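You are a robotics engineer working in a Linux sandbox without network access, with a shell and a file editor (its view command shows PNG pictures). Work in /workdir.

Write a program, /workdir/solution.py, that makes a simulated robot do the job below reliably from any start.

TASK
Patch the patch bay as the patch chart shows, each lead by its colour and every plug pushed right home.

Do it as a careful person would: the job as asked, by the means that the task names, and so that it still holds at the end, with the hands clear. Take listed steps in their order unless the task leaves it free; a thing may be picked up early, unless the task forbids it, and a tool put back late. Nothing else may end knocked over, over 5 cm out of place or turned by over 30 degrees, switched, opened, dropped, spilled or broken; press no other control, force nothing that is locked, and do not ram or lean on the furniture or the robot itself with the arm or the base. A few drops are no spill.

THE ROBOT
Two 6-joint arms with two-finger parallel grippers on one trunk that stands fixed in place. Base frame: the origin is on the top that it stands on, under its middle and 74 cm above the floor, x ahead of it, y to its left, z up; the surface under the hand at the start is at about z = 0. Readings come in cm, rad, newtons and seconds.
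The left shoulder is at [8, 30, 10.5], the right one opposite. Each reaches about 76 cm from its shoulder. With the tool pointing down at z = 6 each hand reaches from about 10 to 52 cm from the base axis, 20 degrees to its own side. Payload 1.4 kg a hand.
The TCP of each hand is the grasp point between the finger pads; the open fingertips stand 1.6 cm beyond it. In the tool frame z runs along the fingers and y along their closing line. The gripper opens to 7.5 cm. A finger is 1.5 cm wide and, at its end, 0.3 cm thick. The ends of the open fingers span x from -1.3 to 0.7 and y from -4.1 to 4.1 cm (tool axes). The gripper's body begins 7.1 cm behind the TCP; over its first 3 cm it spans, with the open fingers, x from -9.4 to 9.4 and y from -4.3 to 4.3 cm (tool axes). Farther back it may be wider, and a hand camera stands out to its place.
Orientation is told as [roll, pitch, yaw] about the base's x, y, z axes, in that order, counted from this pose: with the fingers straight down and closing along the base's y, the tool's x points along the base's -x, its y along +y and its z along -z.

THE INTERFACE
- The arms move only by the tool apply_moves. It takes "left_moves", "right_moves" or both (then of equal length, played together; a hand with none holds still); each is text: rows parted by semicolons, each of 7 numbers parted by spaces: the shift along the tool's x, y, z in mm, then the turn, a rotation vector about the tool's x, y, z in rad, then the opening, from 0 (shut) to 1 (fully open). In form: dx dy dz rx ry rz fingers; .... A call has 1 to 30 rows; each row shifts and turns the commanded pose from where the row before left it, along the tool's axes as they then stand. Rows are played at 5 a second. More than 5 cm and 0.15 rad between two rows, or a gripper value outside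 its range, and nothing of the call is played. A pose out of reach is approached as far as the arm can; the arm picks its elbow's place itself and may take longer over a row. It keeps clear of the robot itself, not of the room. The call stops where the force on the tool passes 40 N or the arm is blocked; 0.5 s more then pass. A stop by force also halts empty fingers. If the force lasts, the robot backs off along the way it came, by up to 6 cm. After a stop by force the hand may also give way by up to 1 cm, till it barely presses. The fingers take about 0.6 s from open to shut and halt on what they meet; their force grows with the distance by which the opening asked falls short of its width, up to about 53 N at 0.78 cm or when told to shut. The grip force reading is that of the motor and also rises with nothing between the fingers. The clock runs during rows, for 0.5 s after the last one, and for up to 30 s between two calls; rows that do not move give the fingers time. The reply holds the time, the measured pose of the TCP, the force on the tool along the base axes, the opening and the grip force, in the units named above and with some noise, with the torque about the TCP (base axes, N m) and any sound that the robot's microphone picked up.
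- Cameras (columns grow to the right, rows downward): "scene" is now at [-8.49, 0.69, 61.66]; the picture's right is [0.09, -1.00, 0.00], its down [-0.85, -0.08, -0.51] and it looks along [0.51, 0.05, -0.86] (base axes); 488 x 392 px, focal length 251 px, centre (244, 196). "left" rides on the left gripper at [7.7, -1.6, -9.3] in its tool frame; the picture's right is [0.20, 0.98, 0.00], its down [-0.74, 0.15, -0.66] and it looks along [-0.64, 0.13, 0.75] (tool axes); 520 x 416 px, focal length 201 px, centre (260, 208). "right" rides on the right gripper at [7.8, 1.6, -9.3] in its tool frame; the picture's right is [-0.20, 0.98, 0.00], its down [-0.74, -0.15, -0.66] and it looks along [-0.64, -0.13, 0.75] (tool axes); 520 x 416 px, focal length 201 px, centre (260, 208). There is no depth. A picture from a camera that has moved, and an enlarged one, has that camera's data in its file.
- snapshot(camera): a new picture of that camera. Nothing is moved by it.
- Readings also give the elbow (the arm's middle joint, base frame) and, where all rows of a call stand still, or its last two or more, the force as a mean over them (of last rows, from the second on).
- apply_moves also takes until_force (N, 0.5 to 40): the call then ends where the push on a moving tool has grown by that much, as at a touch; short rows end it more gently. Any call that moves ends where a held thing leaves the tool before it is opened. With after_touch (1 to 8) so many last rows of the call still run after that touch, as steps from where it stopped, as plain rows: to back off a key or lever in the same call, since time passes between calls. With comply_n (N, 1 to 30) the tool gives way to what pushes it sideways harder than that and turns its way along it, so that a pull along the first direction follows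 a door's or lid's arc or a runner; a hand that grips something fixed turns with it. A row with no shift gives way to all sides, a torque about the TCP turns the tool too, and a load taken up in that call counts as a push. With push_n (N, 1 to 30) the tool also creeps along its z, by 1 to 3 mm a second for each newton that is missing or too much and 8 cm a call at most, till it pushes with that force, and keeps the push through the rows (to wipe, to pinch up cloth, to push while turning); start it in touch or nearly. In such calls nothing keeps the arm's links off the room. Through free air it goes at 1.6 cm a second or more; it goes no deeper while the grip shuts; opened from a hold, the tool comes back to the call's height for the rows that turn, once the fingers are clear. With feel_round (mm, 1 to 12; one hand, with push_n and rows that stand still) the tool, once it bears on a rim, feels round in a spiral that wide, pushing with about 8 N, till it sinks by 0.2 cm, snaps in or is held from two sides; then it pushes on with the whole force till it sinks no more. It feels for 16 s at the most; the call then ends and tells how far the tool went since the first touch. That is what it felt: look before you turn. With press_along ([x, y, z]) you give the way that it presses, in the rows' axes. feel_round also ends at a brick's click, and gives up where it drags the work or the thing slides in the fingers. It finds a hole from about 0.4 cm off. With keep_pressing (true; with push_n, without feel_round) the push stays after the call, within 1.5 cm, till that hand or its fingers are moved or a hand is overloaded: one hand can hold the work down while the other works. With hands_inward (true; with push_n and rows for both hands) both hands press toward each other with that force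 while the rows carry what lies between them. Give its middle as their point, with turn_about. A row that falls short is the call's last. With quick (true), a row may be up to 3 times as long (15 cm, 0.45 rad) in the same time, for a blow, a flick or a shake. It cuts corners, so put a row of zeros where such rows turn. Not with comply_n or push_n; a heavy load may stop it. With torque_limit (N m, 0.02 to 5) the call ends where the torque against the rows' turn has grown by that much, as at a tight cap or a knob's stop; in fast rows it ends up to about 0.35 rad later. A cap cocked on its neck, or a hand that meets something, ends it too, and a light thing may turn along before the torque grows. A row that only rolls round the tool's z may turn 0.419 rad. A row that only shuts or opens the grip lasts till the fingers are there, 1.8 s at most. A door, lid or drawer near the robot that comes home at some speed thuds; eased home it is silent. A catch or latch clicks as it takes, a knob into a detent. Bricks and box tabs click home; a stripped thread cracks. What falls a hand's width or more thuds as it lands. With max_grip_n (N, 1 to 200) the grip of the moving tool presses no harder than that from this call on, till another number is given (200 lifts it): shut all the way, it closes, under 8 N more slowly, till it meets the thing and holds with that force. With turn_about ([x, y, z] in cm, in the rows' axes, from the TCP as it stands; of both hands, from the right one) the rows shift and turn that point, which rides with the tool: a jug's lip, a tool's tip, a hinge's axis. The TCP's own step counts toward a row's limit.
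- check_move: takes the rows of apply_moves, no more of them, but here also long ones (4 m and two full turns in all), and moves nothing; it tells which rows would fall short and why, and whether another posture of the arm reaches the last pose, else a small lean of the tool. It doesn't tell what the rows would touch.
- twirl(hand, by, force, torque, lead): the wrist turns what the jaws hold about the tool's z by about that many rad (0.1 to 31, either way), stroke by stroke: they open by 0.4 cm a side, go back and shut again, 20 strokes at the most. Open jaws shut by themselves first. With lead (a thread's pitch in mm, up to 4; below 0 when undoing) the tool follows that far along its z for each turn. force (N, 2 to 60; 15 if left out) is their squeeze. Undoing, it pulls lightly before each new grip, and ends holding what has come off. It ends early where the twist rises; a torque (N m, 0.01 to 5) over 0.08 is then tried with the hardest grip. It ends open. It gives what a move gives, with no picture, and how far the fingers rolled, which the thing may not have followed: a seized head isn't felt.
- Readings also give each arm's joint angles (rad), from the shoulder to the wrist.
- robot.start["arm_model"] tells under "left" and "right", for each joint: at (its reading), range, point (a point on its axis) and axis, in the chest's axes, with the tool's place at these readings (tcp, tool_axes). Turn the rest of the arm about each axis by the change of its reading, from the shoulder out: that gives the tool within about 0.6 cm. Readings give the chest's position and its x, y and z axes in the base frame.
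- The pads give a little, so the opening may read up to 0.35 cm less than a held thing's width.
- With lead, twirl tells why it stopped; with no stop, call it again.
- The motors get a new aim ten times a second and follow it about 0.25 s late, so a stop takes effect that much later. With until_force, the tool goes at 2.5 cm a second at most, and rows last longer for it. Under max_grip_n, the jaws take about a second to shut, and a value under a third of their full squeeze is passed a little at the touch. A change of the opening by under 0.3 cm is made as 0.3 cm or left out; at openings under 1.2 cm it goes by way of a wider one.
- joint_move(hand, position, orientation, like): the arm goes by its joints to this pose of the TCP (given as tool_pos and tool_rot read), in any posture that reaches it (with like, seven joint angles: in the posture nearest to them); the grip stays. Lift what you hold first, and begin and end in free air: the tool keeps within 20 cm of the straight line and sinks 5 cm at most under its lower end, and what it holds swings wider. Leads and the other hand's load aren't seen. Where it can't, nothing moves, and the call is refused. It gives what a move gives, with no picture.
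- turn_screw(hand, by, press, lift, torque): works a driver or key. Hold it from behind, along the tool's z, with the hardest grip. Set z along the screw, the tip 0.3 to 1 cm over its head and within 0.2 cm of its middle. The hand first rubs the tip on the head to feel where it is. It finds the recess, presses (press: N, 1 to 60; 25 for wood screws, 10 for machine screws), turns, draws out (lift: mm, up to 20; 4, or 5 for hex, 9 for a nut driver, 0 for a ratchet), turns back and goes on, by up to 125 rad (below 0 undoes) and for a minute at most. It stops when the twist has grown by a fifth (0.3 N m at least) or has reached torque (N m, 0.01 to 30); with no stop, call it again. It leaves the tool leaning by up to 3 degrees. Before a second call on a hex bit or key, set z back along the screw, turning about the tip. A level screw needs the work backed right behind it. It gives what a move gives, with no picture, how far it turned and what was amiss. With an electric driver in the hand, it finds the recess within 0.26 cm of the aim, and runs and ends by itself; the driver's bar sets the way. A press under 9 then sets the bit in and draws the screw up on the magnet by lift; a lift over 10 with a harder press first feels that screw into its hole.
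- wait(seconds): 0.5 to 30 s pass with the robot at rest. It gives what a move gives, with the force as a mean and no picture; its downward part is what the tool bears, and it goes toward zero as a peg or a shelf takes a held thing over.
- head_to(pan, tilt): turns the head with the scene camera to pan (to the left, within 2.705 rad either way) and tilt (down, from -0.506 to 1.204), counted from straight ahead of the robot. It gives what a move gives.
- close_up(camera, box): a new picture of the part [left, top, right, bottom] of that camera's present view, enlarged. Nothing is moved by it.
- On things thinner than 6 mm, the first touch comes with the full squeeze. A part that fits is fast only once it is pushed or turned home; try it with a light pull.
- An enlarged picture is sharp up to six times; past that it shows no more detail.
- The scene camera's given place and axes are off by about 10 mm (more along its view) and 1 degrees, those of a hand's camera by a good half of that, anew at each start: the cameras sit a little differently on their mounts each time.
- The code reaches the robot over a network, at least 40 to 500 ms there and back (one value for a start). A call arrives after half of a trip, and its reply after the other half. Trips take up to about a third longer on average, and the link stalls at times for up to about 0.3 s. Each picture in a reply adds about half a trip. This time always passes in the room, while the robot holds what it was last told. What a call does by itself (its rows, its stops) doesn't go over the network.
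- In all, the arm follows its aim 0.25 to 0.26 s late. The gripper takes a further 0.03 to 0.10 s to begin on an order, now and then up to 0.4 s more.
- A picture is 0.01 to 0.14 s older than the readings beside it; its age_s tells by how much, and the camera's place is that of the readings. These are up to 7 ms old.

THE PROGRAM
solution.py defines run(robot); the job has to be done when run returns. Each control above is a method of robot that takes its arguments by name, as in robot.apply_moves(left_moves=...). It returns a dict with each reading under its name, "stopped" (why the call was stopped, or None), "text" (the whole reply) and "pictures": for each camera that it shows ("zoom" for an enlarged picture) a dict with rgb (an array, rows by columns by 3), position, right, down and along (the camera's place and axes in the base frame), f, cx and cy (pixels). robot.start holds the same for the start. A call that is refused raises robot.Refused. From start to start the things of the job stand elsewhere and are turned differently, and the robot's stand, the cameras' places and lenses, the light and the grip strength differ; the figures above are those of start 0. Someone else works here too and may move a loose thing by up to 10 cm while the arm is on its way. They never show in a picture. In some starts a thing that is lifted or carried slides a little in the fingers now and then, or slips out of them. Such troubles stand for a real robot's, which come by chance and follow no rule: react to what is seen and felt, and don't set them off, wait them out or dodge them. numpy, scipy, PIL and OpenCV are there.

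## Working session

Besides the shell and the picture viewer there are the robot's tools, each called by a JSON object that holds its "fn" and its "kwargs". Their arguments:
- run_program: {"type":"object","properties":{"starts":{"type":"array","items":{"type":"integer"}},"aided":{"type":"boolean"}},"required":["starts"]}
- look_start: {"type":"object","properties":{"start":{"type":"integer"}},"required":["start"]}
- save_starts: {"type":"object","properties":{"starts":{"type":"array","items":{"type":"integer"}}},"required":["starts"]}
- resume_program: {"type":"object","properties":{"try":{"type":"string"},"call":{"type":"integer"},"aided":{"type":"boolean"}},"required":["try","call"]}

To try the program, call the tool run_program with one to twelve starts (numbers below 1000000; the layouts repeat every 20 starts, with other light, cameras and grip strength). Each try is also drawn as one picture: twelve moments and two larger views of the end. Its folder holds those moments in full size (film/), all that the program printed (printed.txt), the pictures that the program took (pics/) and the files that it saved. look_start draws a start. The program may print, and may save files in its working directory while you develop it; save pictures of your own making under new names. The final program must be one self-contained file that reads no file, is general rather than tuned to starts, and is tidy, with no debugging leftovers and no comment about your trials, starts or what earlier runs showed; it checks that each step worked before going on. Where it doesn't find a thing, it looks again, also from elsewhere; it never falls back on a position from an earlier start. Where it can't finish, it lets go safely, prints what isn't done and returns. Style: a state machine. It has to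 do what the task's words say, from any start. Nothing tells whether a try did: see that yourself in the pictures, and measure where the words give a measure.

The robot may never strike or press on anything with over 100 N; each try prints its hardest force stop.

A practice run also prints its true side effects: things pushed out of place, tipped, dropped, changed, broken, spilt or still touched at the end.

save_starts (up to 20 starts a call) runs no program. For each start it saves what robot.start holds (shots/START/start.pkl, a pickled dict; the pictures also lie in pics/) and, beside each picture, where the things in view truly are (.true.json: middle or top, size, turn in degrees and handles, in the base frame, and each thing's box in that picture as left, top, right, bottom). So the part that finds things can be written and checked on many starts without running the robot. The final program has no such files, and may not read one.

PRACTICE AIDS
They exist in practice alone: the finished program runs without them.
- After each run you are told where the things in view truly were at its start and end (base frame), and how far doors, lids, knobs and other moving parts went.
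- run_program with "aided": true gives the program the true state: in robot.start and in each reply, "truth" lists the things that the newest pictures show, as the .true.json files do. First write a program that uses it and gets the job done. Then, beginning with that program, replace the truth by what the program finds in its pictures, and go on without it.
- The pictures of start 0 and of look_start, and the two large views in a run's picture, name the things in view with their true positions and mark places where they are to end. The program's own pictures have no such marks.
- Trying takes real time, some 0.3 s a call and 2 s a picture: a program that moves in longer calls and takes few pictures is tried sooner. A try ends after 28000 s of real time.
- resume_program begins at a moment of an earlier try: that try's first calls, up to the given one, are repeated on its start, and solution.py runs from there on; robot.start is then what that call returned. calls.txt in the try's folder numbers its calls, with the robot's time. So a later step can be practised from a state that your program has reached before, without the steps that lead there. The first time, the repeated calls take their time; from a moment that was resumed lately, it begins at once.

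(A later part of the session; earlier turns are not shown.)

```bash
cd /workdir && cat src/g_plan.py
```

```text
# ---------------------------------------------------------------- planning

PIN_GAP, BARREL_GAP, TIGHT_GAP, LOOKING_GAP, LETTING_GAP = 2.2, 2.8, 2.0, 3.5, 2.5
PIN_GRIP = TIP - 0.45                  # where along a plug the TCP stands to take its pin
HOLD = np.array([0.2, 0.0, 0.7])       # the barrel's middle in the hand that plugs it in
HOLD_ANGLE = 30                        # between that hand's fingers and the plug, in degrees
CABLE = 32.0                           # how far a plug has to go to draw all of its lead along
HELD = Plug(HOLD, np.array([np.sin(np.radians(HOLD_ANGLE)), 0, np.cos(np.radians(HOLD_ANGLE))]), 1.0)
BOARD_HALF = 19.5                      # half the width of the chart's board
TETHER = 21.0                          # how far a plug can be taken from its lead's other one
# Balls that the robot keeps its hands out of: the arms' feet and the mast.
TRUNK = np.array([(2.9, y, 3.7, 9.8) for y in (30, -30)] + [(0, 0, z, 4.5) for z in range(4, 45, 4)])
Grasp = namedtuple('Grasp', 'cost side pose gap')
Meeting = namedtuple('Meeting', 'give yaw')


@functools.lru_cache(maxsize=None)
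def finger_balls(gap):
    """Balls (x, y, z, radius) that fill the two fingers, in the tool's axes."""
    balls = []
    for depth in (0.2, 1.0, 2.0, 3.2, 4.5, 6.0, 7.5):
        radius = min(0.15 + 0.12 * depth, 1.0)
        for x in np.linspace(radius - 0.5 - 0.87 * depth, 0.7 - radius, 2 + int(0.6 * depth)):
            balls += [(x, y * (gap / 2 + radius), FINGER_END - depth, radius) for y in (-1, 1)]
    return np.array(balls)


@functools.lru_cache(maxsize=None)
def body_balls(side):
    """The same for the gripper's rail, its motor and its camera."""
    rail = [(x, y, -8.4, 1.3) for x in (-8.1, -5, -2, 1) for y in (-4.3, -1.5, 1.5, 4.3)]
    return np.array(rail + [(-4.4, 0, -12.5, 4.0), (5, -side, -11.5, 1.2), (8.6, -1.7 * side, -10.3, 2.4)])


def plug_balls(plug):
    places = [(TIP - 0.3, PIN_RADIUS), (3.0, PIN_RADIUS), (2.0, PIN_RADIUS)]
    places += [(along, BARREL_RADIUS) for along in (1.0, 0.0, -1.0)]
    return np.array([(*(plug.centre + along * plug.axis), radius) for along, radius in places])


def moved_balls(balls, pose):
    return np.column_stack([pose.p + balls[:, :3] @ pose.R.T, balls[:, 3]])


def lowest(balls):
    return (balls[:, 2] - balls[:, 3]).min()


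def apart(balls, others):
    return (np.linalg.norm(balls[:, None, :3] - others[:, :3], axis=-1) - balls[:, 3:] - others[:, 3]).min()


class Room:
    """What the hands have to keep clear of."""

    def __init__(self):
        self.bay = self.board = Pose(np.array([200.0, 0, 0]), np.eye(3))
        self.edges = []        # of the table, where the walls are
        self.seated = {}       # colour by jack, as (row, column)
        self.loose = []        # (colour, plug)

    def mouth(self, jack):
        return self.bay.p + self.bay.R @ JACKS[jack]

    def from_bay(self, points):
        beyond = np.abs((points - self.bay.p) @ self.bay.R)[..., :2] - BAY_HALF
        beyond = np.concatenate([beyond, points[..., 2:] - PANEL_Z - 0.1], axis=-1)
        return np.linalg.norm(np.maximum(beyond, 0), axis=-1) + np.minimum(beyond.max(axis=-1), 0)

    def catch(self, plug):
        """Where a lead that runs straight back from this plug meets the bay, and how far it is under it."""
        line = plug.centre * [1, 1, 0] - np.arange(2, 17.5, 0.5)[:, None] * heading(bearing(plug.axis))
        distances = self.from_bay(line + UP)
        return line[np.argmax(distances <= max(distances.min(), 0))], 0.5 * np.sum(distances < 0.5)

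    def space(self, balls):
        """The least distance of these balls from the bay, its plugs, the chart's board and the walls."""
        points = balls[:, :3]
        distances = [self.from_bay(points)] + [np.sign(a) * (a + b * points[:, 0] - points[:, 1]) for a, b in self.edges]
        behind, along, _ = ((points - self.board.p) @ self.board.R).T
        distances.append(np.maximum(-behind, np.abs(along) - BOARD_HALF))
        for jack in self.seated:
            away = points - self.mouth(jack)
            away[:, 2] -= np.clip(away[:, 2], 0, 3.2)
            distances.append(np.linalg.norm(away, axis=1) - BARREL_RADIUS)
        return (np.min(distances, axis=0) - balls[:, 3]).min()

    def clearance(self, side, pose, gap, held=None, floor=-9.0):
        """How near the arm comes to anything; fingers and a held plug may go down to `floor`."""
        elbow, wrist, _ = links(side, joints_for(side, pose))
        ends = finger_balls(round(gap, 1))
        ends = moved_balls(ends if held is None else np.vstack([ends, plug_balls(held)]), pose)
        body = np.vstack([moved_balls(body_balls(side), pose), [(*elbow, 6.0), (*wrist, 4.5)]])
        shoulder = SHOULDER * [1, side, 1]
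        upper_arm = np.linspace(shoulder + SHOULDER_OFFSET * unit((wrist - shoulder) * [1, 1, 0]), elbow, 12)
        robot = np.vstack([np.column_stack([upper_arm, np.full(12, 4.0)]), TRUNK])
        return min(apart(moved_balls(np.array([(7.8, -2.1 * side, -11.2, 2.3), (-3.0, 0, -5.3, 7.4)]), pose), robot),
                   self.space(ends), lowest(ends) - floor, self.space(body) - 0.4, lowest(body) - 2.0)

    def others(self, plug):
        """The loose plugs but that one."""
        return [other for _, other in self.loose if np.linalg.norm(other.centre - plug.centre) > 1.2]

    def crowding(self, pose, gap, others):
        """How near the fingers come to other plugs."""
        return min((apart(moved_balls(finger_balls(round(gap, 1)), pose), plug_balls(other)) for other in others), default=np.inf)


def sweep(side, a, b):
    """Poses along the line from a to b that turn the tool the way its joints can go."""
    qa, qb = joints_for(side, a), joints_for(side, b)
    count = int(np.ceil(max(np.abs(qb - qa).max() / 0.11, np.linalg.norm(b.p - a.p) / 3.0,
                            np.linalg.norm(rotvec(a.R.T @ b.R)) / 0.11, 1)))
    poses = []
    for share in np.arange(1, count) / count:
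        arc = links(side, qa + share * (qb - qa))[2]
        line = eased(side, Pose(a.p + share * (b.p - a.p), arc.R))
        poses.append(line if leeway(joints_for(side, line)) > 0 else arc)
    return poses + [b]


def routes(room, side, start, goal, gap, held=None):
    """Ways to a pose that go up, across and down: the clear ones from the lowest up, then the nearly clear ones."""
    def clearance(pose):
        return room.clearance(side, pose, gap, held, floor=1.0)

    wanted, tight = min(1.5, clearance(start) - 0.2, clearance(goal) - 0.2), []
    for level in (0, 7, 9, 11, 13, 15.5, 18, 21, 25):
        if 0 < level < min(start.p[2], goal.p[2]):
            continue
        up, down = (eased(side, shifted(pose, UP * (level - pose.p[2]))) if level > pose.p[2] else pose
                    for pose in (start, goal))
        across = sweep(side, up, down)
        poses = sweep(side, start, up) * (up is not start) + across + sweep(side, down, goal) * (down is not goal)
        least = min(clearance(pose) for pose in poses)
        if least >= wanted and clearance(across[len(across) // 2]) >= min(1.5, wanted + 1):
            yield poses
        else:
            tight.append((0.02 * level - least, poses))
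    yield from (poses for _, poses in sorted(tight, key=lambda way: way[0]))


def parked(side):
    """Where an arm is out of the scene camera's way. Its elbow then stands out behind, so it mustn't swing."""
    return Pose(np.array([26.0, 30.0 * side, 32.0]), tool_axes(0, 65))


def ready(side):
    """Where an arm goes into and out of its parked pose."""
    return Pose(np.array([29.0, 28.0 * side, 20.0]), tool_axes(0, 20))


def across_plug(plug, along, ahead, pitch, roll):
    """The tool's pose with the fingertips just past a lying plug's axis, `along` cm from the barrel's middle.

    The camera is on the pin's side if `ahead` is 1, and on the cable's side if it is -1.
    """
    x = ahead * plug.axis
    z = unit(x * x[2] - UP)
    axes = turn(np.radians(roll) * x) @ np.column_stack([x, np.cross(z, x), z]) @ turn([0, -np.radians(pitch), 0])
    pose = Pose(plug.centre + along * plug.axis - 0.9 * axes[:, 2], axes)
    floor = PANEL_Z * (plug.centre[2] > PANEL_Z)
    return shifted(pose, UP * max(floor - 0.1 - lowest(moved_balls(finger_balls(0.6), pose)), 0))


def best_grasp(room, plug, sides, by_pin, least=0.2):
    """The best way to take a lying plug by its pin, or else by its barrel; None if there is none."""
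    if by_pin:
        ways = itertools.product([PIN_GAP], [PIN_GRIP], [1], (0, 6, -6, -12), (0, 10, -10, 20, -20))
    else:
        ways = itertools.product((BARREL_GAP, TIGHT_GAP), [0.3], (1, -1), range(-30, 31, 15), (0, 17, -17))
    others, found = room.others(plug), []
    for gap, *way in ways:
        pose = across_plug(plug, *way)
        above = shifted(pose, -2.5 * pose.R[:, 2])
        for side in sides:
            free = min(leeway(joints_for(side, pose)), leeway(joints_for(side, above)))
            if free < 0.04:
                continue
            # The fingertips touch the panel to take a plug from it, and may graze the wall to get in behind a barrel.
            low = shifted(pose, UP * 1.2 * (plug.centre[2] > PANEL_Z))
            clear = min(room.clearance(side, low, gap), room.clearance(side, above, gap) + 0.4, room.crowding(pose, gap, others) + 0.5)
            if not by_pin and room.from_bay(pose.p) < 3:
                clear += 0.8
            if clear > least:
                cost = (0.03 * (abs(way[2]) + abs(way[3])) + 0.4 * (gap == TIGHT_GAP) - 4 * min(free, 0.25)
                        - 1.5 * min(clear, 1.6) + 0.02 * flat_distance(pose.p, SHOULDER * [1, side, 1]))
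                found.append(Grasp(cost, side, pose, gap))
    return min(found, key=lambda grasp: grasp.cost, default=None)


def way_out(room, side, start, held, catch):
    """Poses that draw a lead out from where it is caught under the bay, as low and as far as the arm can."""
    plug, best = placed(held, start), (-np.inf, [start])
    for swing, rise in itertools.product(range(-75, 76, 15), (0, 0.25, 0.5, 0.8)):
        way = heading(bearing(plug.axis) + swing)
        outward = room.from_bay(catch + 5 * way + UP) - room.from_bay(catch + UP)
        if outward < 1.5:
            continue
        path, end = [start], catch + plug.centre[2] * UP + CABLE * unit(way + rise * UP)
        for pose in steps(start, shifted(start, end - plug.centre), 1.8, 1):
            wanted = bearing((pose.p - catch) @ about_z(bearing(plug.axis)))
            axes = about_z(np.clip(wanted, -6 * len(path), 6 * len(path))) @ start.R
            pose = eased(side, Pose(pose.p, axes))
            if (pose.R[:, 2] @ axes[:, 2] < 0.9 or leeway(joints_for(side, pose)) < 0.04 or not 6 < pose.p[0] < 46
                    or abs(pose.p[1]) > max(30, abs(start.p[1])) or room.clearance(side, pose, 1.3, held) < min(0.4 * len(path), 1.5)):
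                break
            path.append(pose)
        merit = np.linalg.norm(path[-1].p - catch) - 0.03 * abs(swing) - 5 * rise + 0.8 * outward
        best = max(best, (merit, path), key=lambda item: item[0])
    return best[1]


def resting_pose(room, side, pose, held, pickers, anchor, reach):
    """Where a hand can lay its plug down so that one of the pickers can take its pin; None if nowhere."""
    now = placed(held, pose)
    others = room.others(now)
    spots = np.mgrid[16:42:2.0, -36:37:2.0, 0.7:1].reshape(3, -1).T
    costs = 0.1 * np.linalg.norm(spots - now.centre, axis=1) + np.maximum(7 - room.from_bay(spots), 0)
    costs += np.maximum(21 - np.hypot(spots[:, 0] - SHOULDER[0], np.abs(spots[:, 1]) - SHOULDER[1]), 0)
    for other in others:
        costs += np.maximum(6 - np.linalg.norm(spots - other.centre - other.axis, axis=1), 0)
    costs += 0.8 * np.maximum(np.linalg.norm((spots - anchor)[:, :2], axis=1) - reach, 0)
    turns = sorted(range(-170, 180, 20), key=abs)
    ways = sorted((cost + 0.008 * abs(a), k, a) for k, cost in enumerate(costs) if cost < costs.min() + 6 for a in turns)
    slope = np.degrees(np.arctan2(held.axis[2], abs(held.axis[0]))) * np.sign(held.axis[0])
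    for _, k, angle in ways[:3000]:
        lying = Plug(spots[k], heading(bearing(now.axis) + angle), 1.0)
        pick = across_plug(lying, PIN_GRIP, 1, 0, 0)
        if not any(leeway(joints_for(s, pick)) > 0.2 and room.clearance(s, pick, PIN_GAP) > 3 for s in pickers):
            continue
        for pitch in sorted(range(-30, 31, 10), key=lambda a: abs(a + slope))[:3]:
            axes = tool_axes(bearing(-np.sign(held.axis[0]) * lying.axis), pitch)
            lay = Pose(lying.centre - axes @ held.centre, axes)
            lay = shifted(lay, UP * (0.25 - lowest(moved_balls(np.vstack([finger_balls(1.3), plug_balls(held)]), lay))))
            if (min(leeway(joints_for(side, shifted(lay, UP * z))) for z in (0, 2.5)) > 0.06
                    and room.clearance(side, lay, BARREL_GAP, held) > 1 and room.crowding(lay, BARREL_GAP, others) > 0.5):
                return lay
    return None


def barrel_hold(plug, yaw, angle=HOLD_ANGLE):
    """The pose in which a hand that comes along a bearing holds an upright plug for plugging it in."""
    level = unit(heading(yaw) - plug.axis * (heading(yaw) @ plug.axis))
    cos, sin = np.cos(np.radians(angle)), np.sin(np.radians(angle))
    x, z = sin * plug.axis - cos * level, cos * plug.axis + sin * level
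    axes = np.column_stack([x, np.cross(z, x), z])
    return Pose(plug.centre - axes @ HOLD, axes)


def stand_off(hold, distance):
    """A pose from which the open fingers come sideways onto an upright barrel."""
    return shifted(hold, distance * hold.R @ unit([0.77, 0, -0.64]))


def backed_off(pose):
    return shifted(pose, pose.R @ [1.0, 0, -7.0])


def meeting(room, side, held, mouth, tether):
    """Where a hand that holds a pin offers the plug, and along which bearing the other hand comes."""
    lean = np.degrees(np.arctan2(held.axis[2], held.axis[0]))
    ways = []
    for x, y, z, swing in itertools.product(range(16, 31, 2), range(-6, 7, 3), (12, 13.5, 15, 17, 19), (0, -12, 12)):
        place = np.array([x, y, z], float)
        cost = 0.3 * z + 0.06 * abs(x - 22) + 0.04 * abs(swing) + 0.08 * abs(y - mouth[1])
        if tether is not None:
            cost += 0.5 * max(np.linalg.norm(place - tether) - TETHER + 3, 0)
        ways.append((cost, Meeting(Pose(place, tool_axes(swing - 90 * side, 75 - lean)), swing + 85 * side)))
    for _, way in sorted(ways, key=lambda item: item[0]):
        hold = barrel_hold(placed(held, way.give), way.yaw)
        poses = [(side, way.give), (side, backed_off(way.give)), (-side, hold), (-side, stand_off(hold, 5))]
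        if all(leeway(joints_for(s, pose)) > 0.15 and room.clearance(s, pose, LOOKING_GAP) > 1.8 for s, pose in poses):
            return way
    raise Setback('there is no room to hand the plug over')


def over_jack(panel, jack, held, yaw, height):
    """The tool's pose that has the held plug square to the panel, its tip at a height over a jack."""
    level = unit(UP - held.axis * held.axis[2])
    across = heading(yaw) @ panel.R.T
    axes = (np.column_stack([-panel.R[:, 2], across, np.cross(across, panel.R[:, 2])])
            @ np.array([held.axis, level, np.cross(held.axis, level)]))
    return Pose(panel.p + panel.R @ (JACKS[jack] + height * UP) - axes @ (held.centre + TIP * held.axis), axes)


def plugging_way(room, arm, jack, held=HELD):
    """How well a hand reaches and sees a jack, and the bearing, counted on the bay, along which it does."""
    mouth = room.mouth(jack)
    empty = np.array([room.mouth(other) for other in np.ndindex(2, 6) if other not in room.seated])

    def merit(yaw):
        home, over, high = (over_jack(room.bay, jack, held, yaw, height) for height in (-PIN_LENGTH, 0.7, 4.0))
        free = min(leeway(joints_for(arm.side, pose)) for pose in (home, high))
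        view = arm.lens.placed(over)
        sight = np.linspace(mouth, view.eye, 12)[2:8]
        unhidden = min((flat_distance(point, room.mouth(other)) for point in sight for other in room.seated), default=2.0)
        return (10 * min(free, 0.35) - 10 * (free < 0.04) + 2 * min(room.clearance(arm.side, home, LETTING_GAP), 1.2)
                + 0.25 * min(view.shows(empty, 20).sum(), 7) + 1.5 * min(unhidden, 1.6) - 0.01 * abs(yaw + 15 * arm.side))

    return max((merit(yaw), yaw) for yaw in range(-55, 56, 5))
```

```bash
cd /workdir && cat src/k_job.py
```

```text
# ---------------------------------------------------------------- the job

PUSHES = (14, 18, 22, 24, 26, 26)      # newtons, one for each round of rocking
LOOKOUTS = ((40, 25, -75), (20, 14, -10), (26, 30, 0))      # x, y and bearing from which the left hand looks round
HOME = PIN_LENGTH - 0.07               # the least depth that a plug shows when it is home
TRIES = 7                              # setbacks that one lead may cost


class State(enum.Enum):
    SET_UP = enum.auto()
    SURVEY = enum.auto()
    SEARCH = enum.auto()
    APPROACH = enum.auto()
    PICK = enum.auto()
    FREE = enum.auto()
    SHIFT = enum.auto()
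    OFFER = enum.auto()
    TAKE = enum.auto()
    AIM = enum.auto()
    ENTER = enum.auto()
    PRESS = enum.auto()
    REGRIP = enum.auto()
    RELEASE = enum.auto()
    RESEAT = enum.auto()
    RECOVER = enum.auto()
    DONE = enum.auto()


class Patcher:
    """The state machine. Each state is a method that returns the next one."""

    def __init__(self, robot):
        self.link = Link(robot)
        self.arms = {arm.side: arm for arm in (Arm(self.link, 'left'), Arm(self.link, 'right'))}
        self.room = Room()
        self.head = self.chart = self.print_ = None
        self.setbacks = Counter()
        self.colour = self.jack = self.plug = self.by_pin = self.giver = self.grasp = None
        self.held = self.target = self.yaw = self.snapped = None
        self.handled = set()   # leads that have been picked up
        self.catches = {}      # where a lead is caught under the bay, by colour
        self.proud = {}        # jacks whose plug is in but not known to be home, and how often it was tried again
        self.regrips = 0
        self.bias = np.zeros(3)
        self.carried = {}      # the plug that a hand holds, in its axes, by side

    def run(self):
        state = State.SET_UP
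        while state is not State.DONE:
            note('=====', state.name, self.colour, self.jack, self.link.readings['clock'])  #DBG
            try:
                state = getattr(self, state.name.lower())()
            except (Setback, self.link.robot.Refused) as trouble:
                print(f'{state.name}: {trouble}')
                note('SETBACK', state.name, trouble)  #DBG
                self.setbacks[self.colour] += 1
                state = State.RECOVER
        self.report()

    def report(self):
        if self.chart is None:
            print('Not done: the bay and its chart were not made out, so nothing is patched.')
            return
        left = [f'{colour} in {("back", "front")[row]} jack {column + 1}'
                for colour in self.chart for row, column in self.open_jacks(colour)]
        left += [f'the plug in {("back", "front")[row]} jack {column + 1} pushed home' for row, column in self.proud]
        print('Not done: ' + ', '.join(left) if left else 'All leads are patched.')

    # -- helpers

    def open_jacks(self, colour):
        """The jacks that a lead still has to go into; the front one first, which leaves it more slack."""
        return [jack for jack in ((1, self.chart[colour][1]), (0, self.chart[colour][0])) if jack not in self.room.seated]

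    def tether(self):
        """The top of the present lead's other plug, if that is plugged in."""
        return next((self.room.mouth(jack) + 4 * UP for jack, colour in self.room.seated.items()
                     if colour == self.colour), None)

    def leash(self, arm):
        """The point that holds the present lead, and how far from it the hand may lay its plug."""
        if self.colour in self.catches:
            return self.catches[self.colour], flat_distance(self.catches[self.colour], arm.pose.p) - 1
        return (arm.pose.p, np.inf) if self.tether() is None else (self.tether(), TETHER - 4)

    def is_parked(self, arm):
        return np.linalg.norm(arm.pose.p - parked(arm.side).p) < 3

    def travel(self, arm, goal, then=()):
        """Takes a hand to a pose by the best way that the robot allows."""
        first = steps(arm.pose, ready(arm.side), 3.0, 0.13) if self.is_parked(arm) else []
        start = first[-1] if first else arm.pose
        ways = routes(self.room, arm.side, start, goal, max(arm.gap, arm.opening * STROKE), self.carried.get(arm.side))
        best = next(ways)
        way = next((way for way in itertools.chain([best], ways) if arm.reaches(first + way)), best)
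        arm.follow([*first, *way, *then])

    def park(self, arm):
        if not self.is_parked(arm):
            self.travel(arm, ready(arm.side), steps(ready(arm.side), parked(arm.side), 3.0, 0.13))

    def pickers(self, colour):
        """The sides that may pick a lead's next plug: those whose other hand reaches its jack well."""
        merits = {side: plugging_way(self.room, self.arms[-side], self.open_jacks(colour)[0])[0] for side in self.arms}
        return [side for side in merits if merits[side] > max(merits.values()) - 1.8]

    def back_off(self, arm, shift):
        arm.glide(eased(arm.side, shifted(arm.pose, shift)), 2.0)

    def lay_down(self, arm):
        """Puts the hand's plug on the table where it can be picked up again."""
        held = self.carried[arm.side]
        lay = resting_pose(self.room, arm.side, arm.pose, held, self.pickers(self.colour), *self.leash(arm))
        if lay is None:
            raise Setback('there is no free place for the plug')
        self.travel(arm, shifted(lay, 2.5 * UP))
        arm.glide(lay, 1.0)
        arm.grip(BARREL_GAP)
        del self.carried[arm.side]
        self.back_off(arm, 4 * UP)

    def unseat(self):
        del self.room.seated[self.jack], self.proud[self.jack]

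    def check_grip(self, arm, low, high):
        if not low < arm.gap < high:
            self.carried.pop(arm.side, None)
            raise Setback(f"the {arm.hand} hand hasn't got the {self.colour} plug: its fingers are {arm.gap} cm apart")

    # -- states

    def set_up(self):
        """Clears the view, then reads the bay and the chart."""
        for arm in self.arms.values():
            self.park(arm)
            for lean in (-0.3, -0.3, None):
                if calibrate(arm) or lean is None:
                    break
                arm.glide(Pose(arm.pose.p, arm.pose.R @ turn([0, -lean, 0])))
        self.head = Head(self.link, HEAD_TILT - 0.08 * self.setbacks[None])
        panel, view = self.head.find_bay(blank_print(), JACK_PATCHES)
        self.print_ = top_view(view, view.grey, panel, PRINT_HALF, PRINT_SCALE)[0]
        self.room.bay = self.head.set_level(panel)
        self.room.edges = [table_edge(self.head.lens, side) for side in (1, -1)]
        self.chart, self.room.board = self.head.read_chart()
        print('Chart (back jack, front jack):', {colour: (a + 1, b + 1) for colour, (a, b) in self.chart.items()})
        note('edges', self.room.edges, 'board', self.room.board.p, self.room.board.R[:, 0])  #DBG
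        return State.SURVEY

    def survey(self):
        """Checks the bay, finds the loose plugs and chooses the next one."""
        self.colour = None
        for arm in self.arms.values():
            self.park(arm)
        self.check_bay()
        wanted = [colour for colour in self.chart if self.open_jacks(colour) and self.setbacks[colour] < TRIES]
        for self.jack, tries in self.proud.items():
            if tries < (1 if wanted else 4):
                self.colour = self.room.seated[self.jack]
                return State.RESEAT
        if not wanted:
            return State.DONE
        views = [self.head.look(np.array([[x, y * side, 0] for x in (8, 50) for y in (-4, 50)])) for side in (1, -1)]
        self.room.loose = [(colour, plug) for colour in self.chart if self.open_jacks(colour) for plug in best_apart(
            [plug for view in views for plug in lying_plugs(view, self.room, colour)])[:len(self.open_jacks(colour))]]
        for view in views: mark(view, 'survey', [p for _, p in self.room.loose], whole=True)  #DBG
        note('loose', [(c[0], p.centre.round(1).tolist(), round(bearing(p.axis)), round(p.score, 2)) for c, p in self.room.loose])  #DBG
        self.find_catches()
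        if self.choose(wanted):
            return State.APPROACH
        self.colour = min(wanted, key=lambda colour: self.setbacks[colour])
        return State.SEARCH

    def choose(self, wanted):
        """Settles on a loose plug and a hand for it: caught leads first, then begun ones, then near ones."""
        choices = []
        for colour in wanted:
            caught, pickers = colour in self.catches, self.pickers(colour)
            plugs = [plug for other, plug in self.room.loose if other == colour]
            for plug, by_pin in itertools.product(plugs, {False, not caught}):
                grasp = best_grasp(self.room, plug, pickers if by_pin else self.arms, by_pin)
                if grasp is None:
                    continue
                cost = grasp.cost + self.setbacks[colour] + 12 * max(0.6 - plug.score, 0)
                if caught:
                    cost += 0.3 * flat_distance(plug.centre, self.catches[colour]) - 12
                else:
                    middle = np.mean([other.centre for other in plugs], axis=0)
                    # The lead's bend turns with the plug. Its other end has to come round in front of the bay.
                    swings_back = grasp.side * (middle - plug.centre) @ np.cross(plug.axis, UP) > 0
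                    cost += (3 if not by_pin else 2 * swings_back) + 0.08 * abs(middle[1])
                    cost += 6 * len(self.open_jacks(colour)) - 3 * (colour in self.handled)
                choices.append((cost, colour, plug, by_pin, self.arms[grasp.side]))
        if choices:
            _, self.colour, self.plug, self.by_pin, self.giver = min(choices, key=lambda choice: choice[0])
            self.jack = self.open_jacks(self.colour)[0]
        return bool(choices)

    def search(self):
        """Looks for a plug with the hands' cameras, which also see behind the bay and under the leads."""
        for arm in self.arms.values():
            for x, y, yaw in LOOKOUTS:
                self.travel(arm, eased(arm.side, Pose(np.array([x, y * arm.side, 15.0]), tool_axes(yaw * arm.side, 0))))
                view = arm.look().placed(arm.pose)
                self.room.loose = [(colour, plug) for colour, plug in self.room.loose if colour != self.colour]
                self.room.loose += [(self.colour, plug) for plug in lying_plugs(view, self.room, self.colour)[:2]]
                mark(view, 'search', [p for _, p in self.room.loose])  #DBG
                if self.choose([self.colour]):
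                    if self.giver is not arm:
                        self.park(arm)
                    return State.APPROACH
            self.park(arm)
        raise Setback(f'no {self.colour} plug is in view and within reach')

    def check_bay(self):
        """Finds the bay again, and takes a jack that shows empty off the list of those done."""
        panel, view = self.head.find_bay(self.print_, JACK_PATCHES + LABEL_PATCHES, self.room.bay)
        self.room.bay = level_pose(panel)
        mark(view, 'bay', panel=panel, whole=True)  #DBG
        for jack in list(self.room.seated):
            patch = (*JACKS[jack][:2], 1.0, 1.0)
            worths = match_patches(view, self.print_, [patch], panel, 0.25)[2]
            if worths.max(initial=0) > 0.85:
                print(f'The {self.room.seated.pop(jack)} plug has come out of its jack.')
                self.proud.pop(jack, None)

    def find_catches(self):
        """Notes which of the leads that lie as they were found run under the bay."""
        for colour in set(self.chart) - self.handled:
            found = [self.room.catch(plug) for other, plug in self.room.loose if other == colour]
            place, length = max(found, key=lambda catch: catch[1], default=(None, 0))
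            self.catches.pop(colour, None)
            if length > 0:
                self.catches[colour] = place
        note('catches', self.catches)  #DBG

    def plan_grasp(self):
        """The grasp in the hand's own readings, which are off from the room by `bias`."""
        plug = self.plug._replace(centre=self.plug.centre - self.bias)
        for self.by_pin in ((True, False) if self.by_pin else (False,)):
            self.grasp = best_grasp(self.room, plug, [self.giver.side], self.by_pin, 0.0)
            if self.grasp is not None:
                note('grasp', self.by_pin, round(self.grasp.cost, 1), self.giver.hand, self.grasp.pose.p, self.grasp.pose.R[:, 2], self.grasp.gap, 'bias', self.bias)  #DBG
                return shifted(self.grasp.pose, self.bias)
        raise Setback(f'the {self.colour} plug lies where the {self.giver.hand} hand cannot take it')

    def adopt_plug(self, seen):
        """Takes the hand's sight of the chosen plug for the last one; a small difference is put down to the readings."""
        bias = (self.bias + seen.centre - self.plug.centre) * [1, 1, 0]
        self.bias = bias if np.linalg.norm(bias) < 2.2 else np.zeros(3)
        self.room.loose = [(colour, plug) for colour, plug in self.room.loose if plug is not self.plug]
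        self.plug = seen

    def approach(self):
        """Brings the hand over the plug, and follows the plug if it has been moved."""
        arm = self.giver
        arm.opening, self.bias = LOOKING_GAP / STROKE, np.zeros(3)
        for _ in range(3):
            pose = self.plan_grasp()
            hovers = [eased(arm.side, shifted(pose, pose.R @ [x, 0, z])) for x, z in ((-3.5, -7), (0, -7), (2, -7), (0, -11))]
            self.travel(arm, max(hovers, key=lambda hover: min(self.room.clearance(arm.side, hover, LOOKING_GAP), 1.5)))
            view, expected = arm.look().placed(arm.pose), self.plug
            found = lying_plugs(view, self.room, self.colour, expected.centre, 13)
            mark(view, 'hover', found, whole=True)  #DBG
            note('hover', [((p.centre - expected.centre).round(1).tolist(), round(bearing(p.axis)), round(p.score, 2)) for p in found])  #DBG
            if not found:
                break
            seen = max(found, key=lambda plug: plug.score - 0.1 * min(flat_distance(plug.centre, expected.centre), 4))
            stayed = flat_distance(seen.centre, expected.centre) < 3 and abs(seen.axis @ expected.axis) > 0.9
            self.adopt_plug(seen._replace(axis=np.sign(seen.axis @ expected.axis) * seen.axis) if stayed else seen)
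            if stayed:
                return State.PICK
        raise Setback(f"the {self.colour} plug isn't where it was seen")

    def line_up(self):
        """Holds the hand just over the plug till a close look agrees with where it is; gives the grasp."""
        arm, pose = self.giver, self.plan_grasp()
        for _ in range(3):
            above = shifted(pose, -2.5 * pose.R[:, 2])
            if self.room.clearance(arm.side, shifted(above, -self.bias), LOOKING_GAP) < 0:
                arm.opening = self.grasp.gap / STROKE
            if np.linalg.norm(rotvec(arm.pose.R.T @ pose.R)) > 0.6:
                self.travel(arm, eased(arm.side, shifted(above, 2 * UP)))
            arm.glide(above, 2.0)
            seen = sight_lying(arm, self.colour, self.plug)
            if seen is None:
                raise Setback(f"the {self.colour} plug isn't under the hand")
            self.adopt_plug(seen)
            pose = self.plan_grasp()
            if np.linalg.norm(pose.p - 2.5 * pose.R[:, 2] - arm.pose.p) < 1.8 and np.linalg.norm(rotvec(arm.pose.R.T @ pose.R)) < 0.3:
                break
        return pose

    def pick(self):
        """Takes the plug by its pin, or by its barrel if it first has to be freed or laid elsewhere."""
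        arm, pose = self.giver, self.line_up()
        width = (0.3, 0.8) if self.by_pin else (1.0, 1.6)
        arm.opening = self.grasp.gap / STROKE
        near = shifted(pose, -1.8 * pose.R[:, 2])
        arm.follow(steps(arm.pose, near, 0.6, 0.06) + steps(near, shifted(pose, -0.3 * UP), 0.6, 0.06), free=False)
        arm.grip(0)
        for further in (0.6, 1.1):
            if self.by_pin and 0.8 < arm.gap < 1.6:
                # The fingers' slanted edges have met the barrel.
                arm.grip(self.grasp.gap)
                goal = shifted(pose, further * heading(bearing(self.plug.axis)))
                arm.follow([shifted(goal, 0.6 * UP), shifted(goal, 0.6 * UP), goal, shifted(goal, -0.3 * UP)], free=False)
                arm.grip(0)
        self.check_grip(arm, *width)
        self.handled.add(self.colour)
        self.carried[arm.side] = within(self.plug, pose)
        self.back_off(arm, 2.2 * UP - 0.5 * pose.R[:, 2])
        self.check_grip(arm, *width)
        if self.by_pin:
            return State.OFFER
        return State.FREE if self.colour in self.catches else State.SHIFT

    def free(self):
        """Draws the lead out from under the bay. It is free once it follows the hand without holding it back."""
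        arm = self.giver
        path = way_out(self.room, arm.side, arm.pose, self.carried[arm.side], self.catches[self.colour])
        arm.follow(path, free=False)
        held_back = np.linalg.norm(arm.pose.p - path[-1].p)
        note('free', self.catches[self.colour], path[0].p, path[-1].p, held_back)  #DBG
        arm.relax()
        self.check_grip(arm, 1.0, 1.6)
        if held_back < 1.3:
            del self.catches[self.colour]
        return State.SHIFT

    def shift(self):
        """Lays a plug that is held by its barrel where its pin can be taken."""
        self.lay_down(self.giver)
        self.setbacks[self.colour] += 0.5
        return State.SURVEY

    def offer(self):
        """Trails the lead to the front, from under any other, and stands its plug up between the hands."""
        arm, held = self.giver, self.carried[self.giver.side]
        way = meeting(self.room, arm.side, held, self.room.mouth(self.jack), self.tether())
        note('meeting', way.give.p, way.yaw)  #DBG
        x, y, z = arm.pose.p
        front = eased(arm.side, Pose(np.array([min(x, way.give.p[0]), np.clip(y, -20, 20), z]), arm.pose.R))
        if (self.tether() is None and flat_distance(front.p, arm.pose.p) > 3 and leeway(joints_for(arm.side, front)) > 0.04
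                and self.room.clearance(arm.side, front, arm.gap, held) > 1):
            self.travel(arm, front)
        self.travel(arm, way.give)
        self.check_grip(arm, 0.3, 0.8)
        if np.linalg.norm(arm.pose.p - way.give.p) > 2 and self.tether() is None:
            self.catches[self.colour] = self.room.catch(self.plug)[0]
            raise Setback(f'the {self.colour} lead is caught')
        self.yaw = way.yaw
        return State.TAKE

    def close_in(self, taker, plug, yaw):
        """Brings open fingers round the offered barrel. Gives the plug in the hand's axes, or None after backing off."""
        planned = barrel_hold(plug, yaw)
        self.travel(taker, stand_off(planned, 5))
        for look, distance in enumerate((2.2, 0, 0, 0, 0)):
            plug = sight_offered(taker, self.colour, plug, 1.0 if look else 2.2)
            if plug is None:
                break
            seen = within(plug, taker.pose)
            note('offer', *seen[:2])  #DBG
            if np.all(np.abs(seen.centre - HOLD) < np.array([0.35, 0.3, 0.3]) + 0.1 * max(look - 2, 0)):
                return seen
            x, _, z = within(plug, planned).axis
            hold = barrel_hold(plug, yaw, np.clip(np.degrees(np.arctan2(x, z)), HOLD_ANGLE - 5, HOLD_ANGLE + 6))
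            taker.glide(stand_off(hold, distance), 1.0)
        taker.glide(stand_off(planned, 5), 1.5)
        return None

    def take(self):
        """The other hand takes the plug by its barrel."""
        giver, taker = self.giver, self.arms[-self.giver.side]
        taker.opening = LOOKING_GAP / STROKE
        for swing in (0, -12, 12):
            self.check_grip(giver, 0.3, 0.8)
            seen = self.close_in(taker, placed(self.carried[giver.side], giver.pose), self.yaw + swing * giver.side)
            if seen is not None:
                break
        else:
            raise Setback(f"the {taker.hand} hand doesn't get round the {self.colour} plug")
        taker.grip(0)
        self.check_grip(taker, 1.1, 1.5)
        giver.grip(LETTING_GAP)
        del self.carried[giver.side]
        self.carried[taker.side] = seen._replace(centre=seen.centre * [1, 0, 1], axis=unit(seen.axis * [1, 0, 1]))
        giver.glide(backed_off(giver.pose), 2.0)
        self.park(giver)
        self.held = Held(taker, self.colour, self.carried[taker.side])
        self.target = Target(taker, self.room, self.print_, self.jack)
        self.held.measure()
        return State.AIM

    def find_jack(self, holding):
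        """Finds the panel from a little way off, then takes the hand over the jack."""
        held, target, arm = self.held, self.target, self.held.arm
        for back in (7, 10, 4, 13):
            self.yaw = plugging_way(self.room, arm, self.jack, held.plug)[1]
            aside = -back * heading(self.yaw) @ target.panel.R.T
            self.travel(arm, eased(arm.side, target.pose(held.plug, self.yaw, 4.5, aside)))
            if holding:
                held.measure()
                self.carried[arm.side] = held.plug
            expected = target.mouth
            if not target.search():
                continue
            self.room.bay = level_pose(target.panel)
            if flat_distance(target.mouth, expected) < 4:
                self.travel(arm, target.pose(held.plug, self.yaw, 2.6))
                return
        raise Setback("the hand's camera doesn't find the panel")

    def aim(self):
        """Brings the plug's tip square over its jack."""
        self.find_jack(holding=True)
        self.held.measure()
        if not self.held.views:
            raise Setback(f"the {self.colour} plug isn't to be seen in the fingers")
        return State.ENTER

    def come_down(self):
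        """Lowers the tip to just over the jack, setting it right on the way."""
        held, target, arm = self.held, self.target, self.held.arm
        for _ in range(5):
            if not target.look(held):
                self.find_jack(holding=True)
                continue
            off = target.offset(held.tip)
            if not held.views:
                arm.glide(target.pose(held.plug, self.yaw, 2.0), 1.0)
                held.measure()
            elif np.linalg.norm(off[:2]) < 0.22 and off[2] < 1.1:
                return
            arm.follow(steps(arm.pose, target.pose(held.plug, self.yaw, 1.4), 0.8, 0.05)
                       + [target.pose(held.plug, self.yaw, height) for height in (1.0, 0.7)])

    def depth(self):
        """How deep the pin is in its jack, by the last look."""
        return self.target.depth(self.held.plug)

    def enter(self):
        """Sets the tip into the jack's mouth. After a miss it sweeps any cable off the jack, and feels round."""
        held, target, arm = self.held, self.target, self.held.arm
        for attempt in range(6):
            self.come_down()

            def tip_at(height, aside=0.0):
                return target.pose(held.plug, self.yaw, height, aside)

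            path = [tip_at(0.45), tip_at(0.3)]
            if attempt > 0 and attempt % 2 == 0:
                side = 1.5 * heading(bearing(target.panel.R[:, 0]) + 45 + 90 * attempt / 2)
                path = [tip_at(0.8, side), tip_at(0.3, side)] + [tip_at(0.1, k * side) for k in np.linspace(1, -0.5, 7)]
                path += [tip_at(0.3, -0.2 * side), tip_at(0.3)]
            path += [tip_at(height) for height in (0, -0.3, -0.7, -1.1)]
            if attempt % 2:
                path += [tip_at(-1.1, 0.025 * k * heading(45 * k)) for k in range(1, 21)] + [tip_at(-1.1)]
            arm.follow(path, free=False)
            target.look(held)
            if self.depth() > 0.5 and np.linalg.norm(target.offset(held.root)[:2]) < 0.8:
                self.room.seated[self.jack], self.regrips = self.colour, 0
                self.proud[self.jack] = 0
                del self.carried[arm.side]
                return State.PRESS
            self.back_off(arm, 2.5 * UP)
            held.measure()
        raise Setback(f"the {self.colour} plug doesn't find its jack")

    def press(self):
        """Rocks the plug about the jack's mouth under a growing push till it is home."""
        held, target, arm = self.held, self.target, self.held.arm
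        for push in PUSHES:
            upright = target.pose(held.plug, self.yaw, -min(self.depth() + 1.2, PIN_LENGTH + 0.2))
            rocks = [np.radians(4) * heading(45 * k) for k in range(9)]
            path = [Pose(target.mouth + turn(w) @ (upright.p - target.mouth), turn(w) @ upright.R)
                    for w in (np.zeros(3), *rocks, np.zeros(3))]
            arm.follow(path, free=False, push=-push * UP)
            heard = arm.heard
            seen = target.look(held) and held.seen
            self.snapped = 'snap' in heard and self.depth() > PIN_LENGTH - 0.6
            note('press', push, 'snap' * ('snap' in heard), round(self.depth(), 2))  #DBG
            if self.snapped or seen and push > 20 and self.depth() > HOME:
                return State.RELEASE
            if push > PUSHES[0] and self.depth() < 1.4 and not self.regrips:
                arm.relax()
                self.unseat()
                self.carried[arm.side] = held.plug
                raise Setback(f'the {self.colour} plug stands beside its jack')
            if arm.gap < 0.9 or (held.plug.centre - HOLD) @ held.plug.axis < -0.6:
                break
        return State.REGRIP

    def regrip(self):
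        """Takes a new hold on the plug that stands in its jack, as it may have slid in the fingers."""
        held, target, arm = self.held, self.target, self.held.arm
        self.regrips += 1
        if self.regrips > 2:
            raise Setback(f"the {self.colour} plug doesn't go home")
        arm.relax()
        arm.grip(LETTING_GAP)
        target.look(held)
        depth = np.clip(self.depth(), 0.8, PIN_LENGTH)
        arm.glide(target.pose(HELD, self.yaw, 0.2 - depth), 0.6)
        arm.grip(0)
        if arm.gap < 0.9:
            self.unseat()
        self.check_grip(arm, 1.1, 1.5)
        standing = Plug(target.mouth + (TIP - depth) * UP, -UP, 1.0)
        held.plug = within(standing, target.hand)
        target.look(held)
        return State.PRESS

    def release(self):
        """Lets go of the plug and makes sure that it stands home."""
        held, target, arm = self.held, self.target, self.held.arm
        arm.relax()
        arm.grip(LETTING_GAP)
        if not self.snapped and not (target.look(held) and held.seen and self.depth() > HOME):
            return State.REGRIP
        note('released', round(self.depth(), 2))  #DBG
        del self.proud[self.jack]
        self.back_off(arm, arm.pose.R @ [0, 0, -3.0] + 4 * UP)
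        return State.SURVEY

    def reseat(self):
        """Comes down with open fingers round a plug that was left proud of its jack."""
        arm = max(self.arms.values(), key=lambda arm: plugging_way(self.room, arm, self.jack)[0])
        arm.opening, self.regrips = LETTING_GAP / STROKE, 0
        self.proud[self.jack] += 1
        self.held, self.target = Held(arm, self.colour, HELD), Target(arm, self.room, self.print_, self.jack)
        self.find_jack(holding=False)
        if not self.target.look():
            raise Setback("the hand's camera has lost the panel")
        arm.glide(self.target.pose(HELD, self.yaw, -2.0), 0.8)
        return State.REGRIP

    def recover(self):
        """Frees both hands. A plug that is in its jack stays there; any other is laid on the table."""
        for arm in sorted(self.arms.values(), key=lambda arm: arm.side in self.carried):
            self.attempt(arm.relax)
            if arm.side in self.carried and arm.gap > 0.25:
                if self.room.from_bay(placed(self.carried[arm.side], arm.pose).centre) < TIP + 1:
                    self.attempt(self.back_off, arm, 4.5 * UP)
                self.attempt(self.lay_down, arm)
            self.carried.pop(arm.side, None)
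            if not self.is_parked(arm):
                self.attempt(arm.grip, LETTING_GAP)
                outward = heading(bearing(arm.pose.p - SHOULDER * [1, arm.side, 1]))
                if not self.attempt(self.back_off, arm, arm.pose.R @ [0.5, 0, -5.0]):
                    self.attempt(self.back_off, arm, 5 * outward + 2 * UP)
                if not self.attempt(self.park, arm):
                    self.attempt(arm.swing_to, parked(arm.side))
        if self.setbacks[None] >= TRIES:
            return State.DONE
        return State.SET_UP if self.chart is None else State.SURVEY

    def attempt(self, action, *arguments):
        """Tells whether an action worked."""
        try:
            action(*arguments)
        except (Setback, self.link.robot.Refused) as trouble:
            print(f'RECOVER: {trouble}')
            note('NOTE recover', action.__name__, str(trouble)[:50])  #DBG
            return False
        return True


def run(robot):
    Patcher(robot).run()
```

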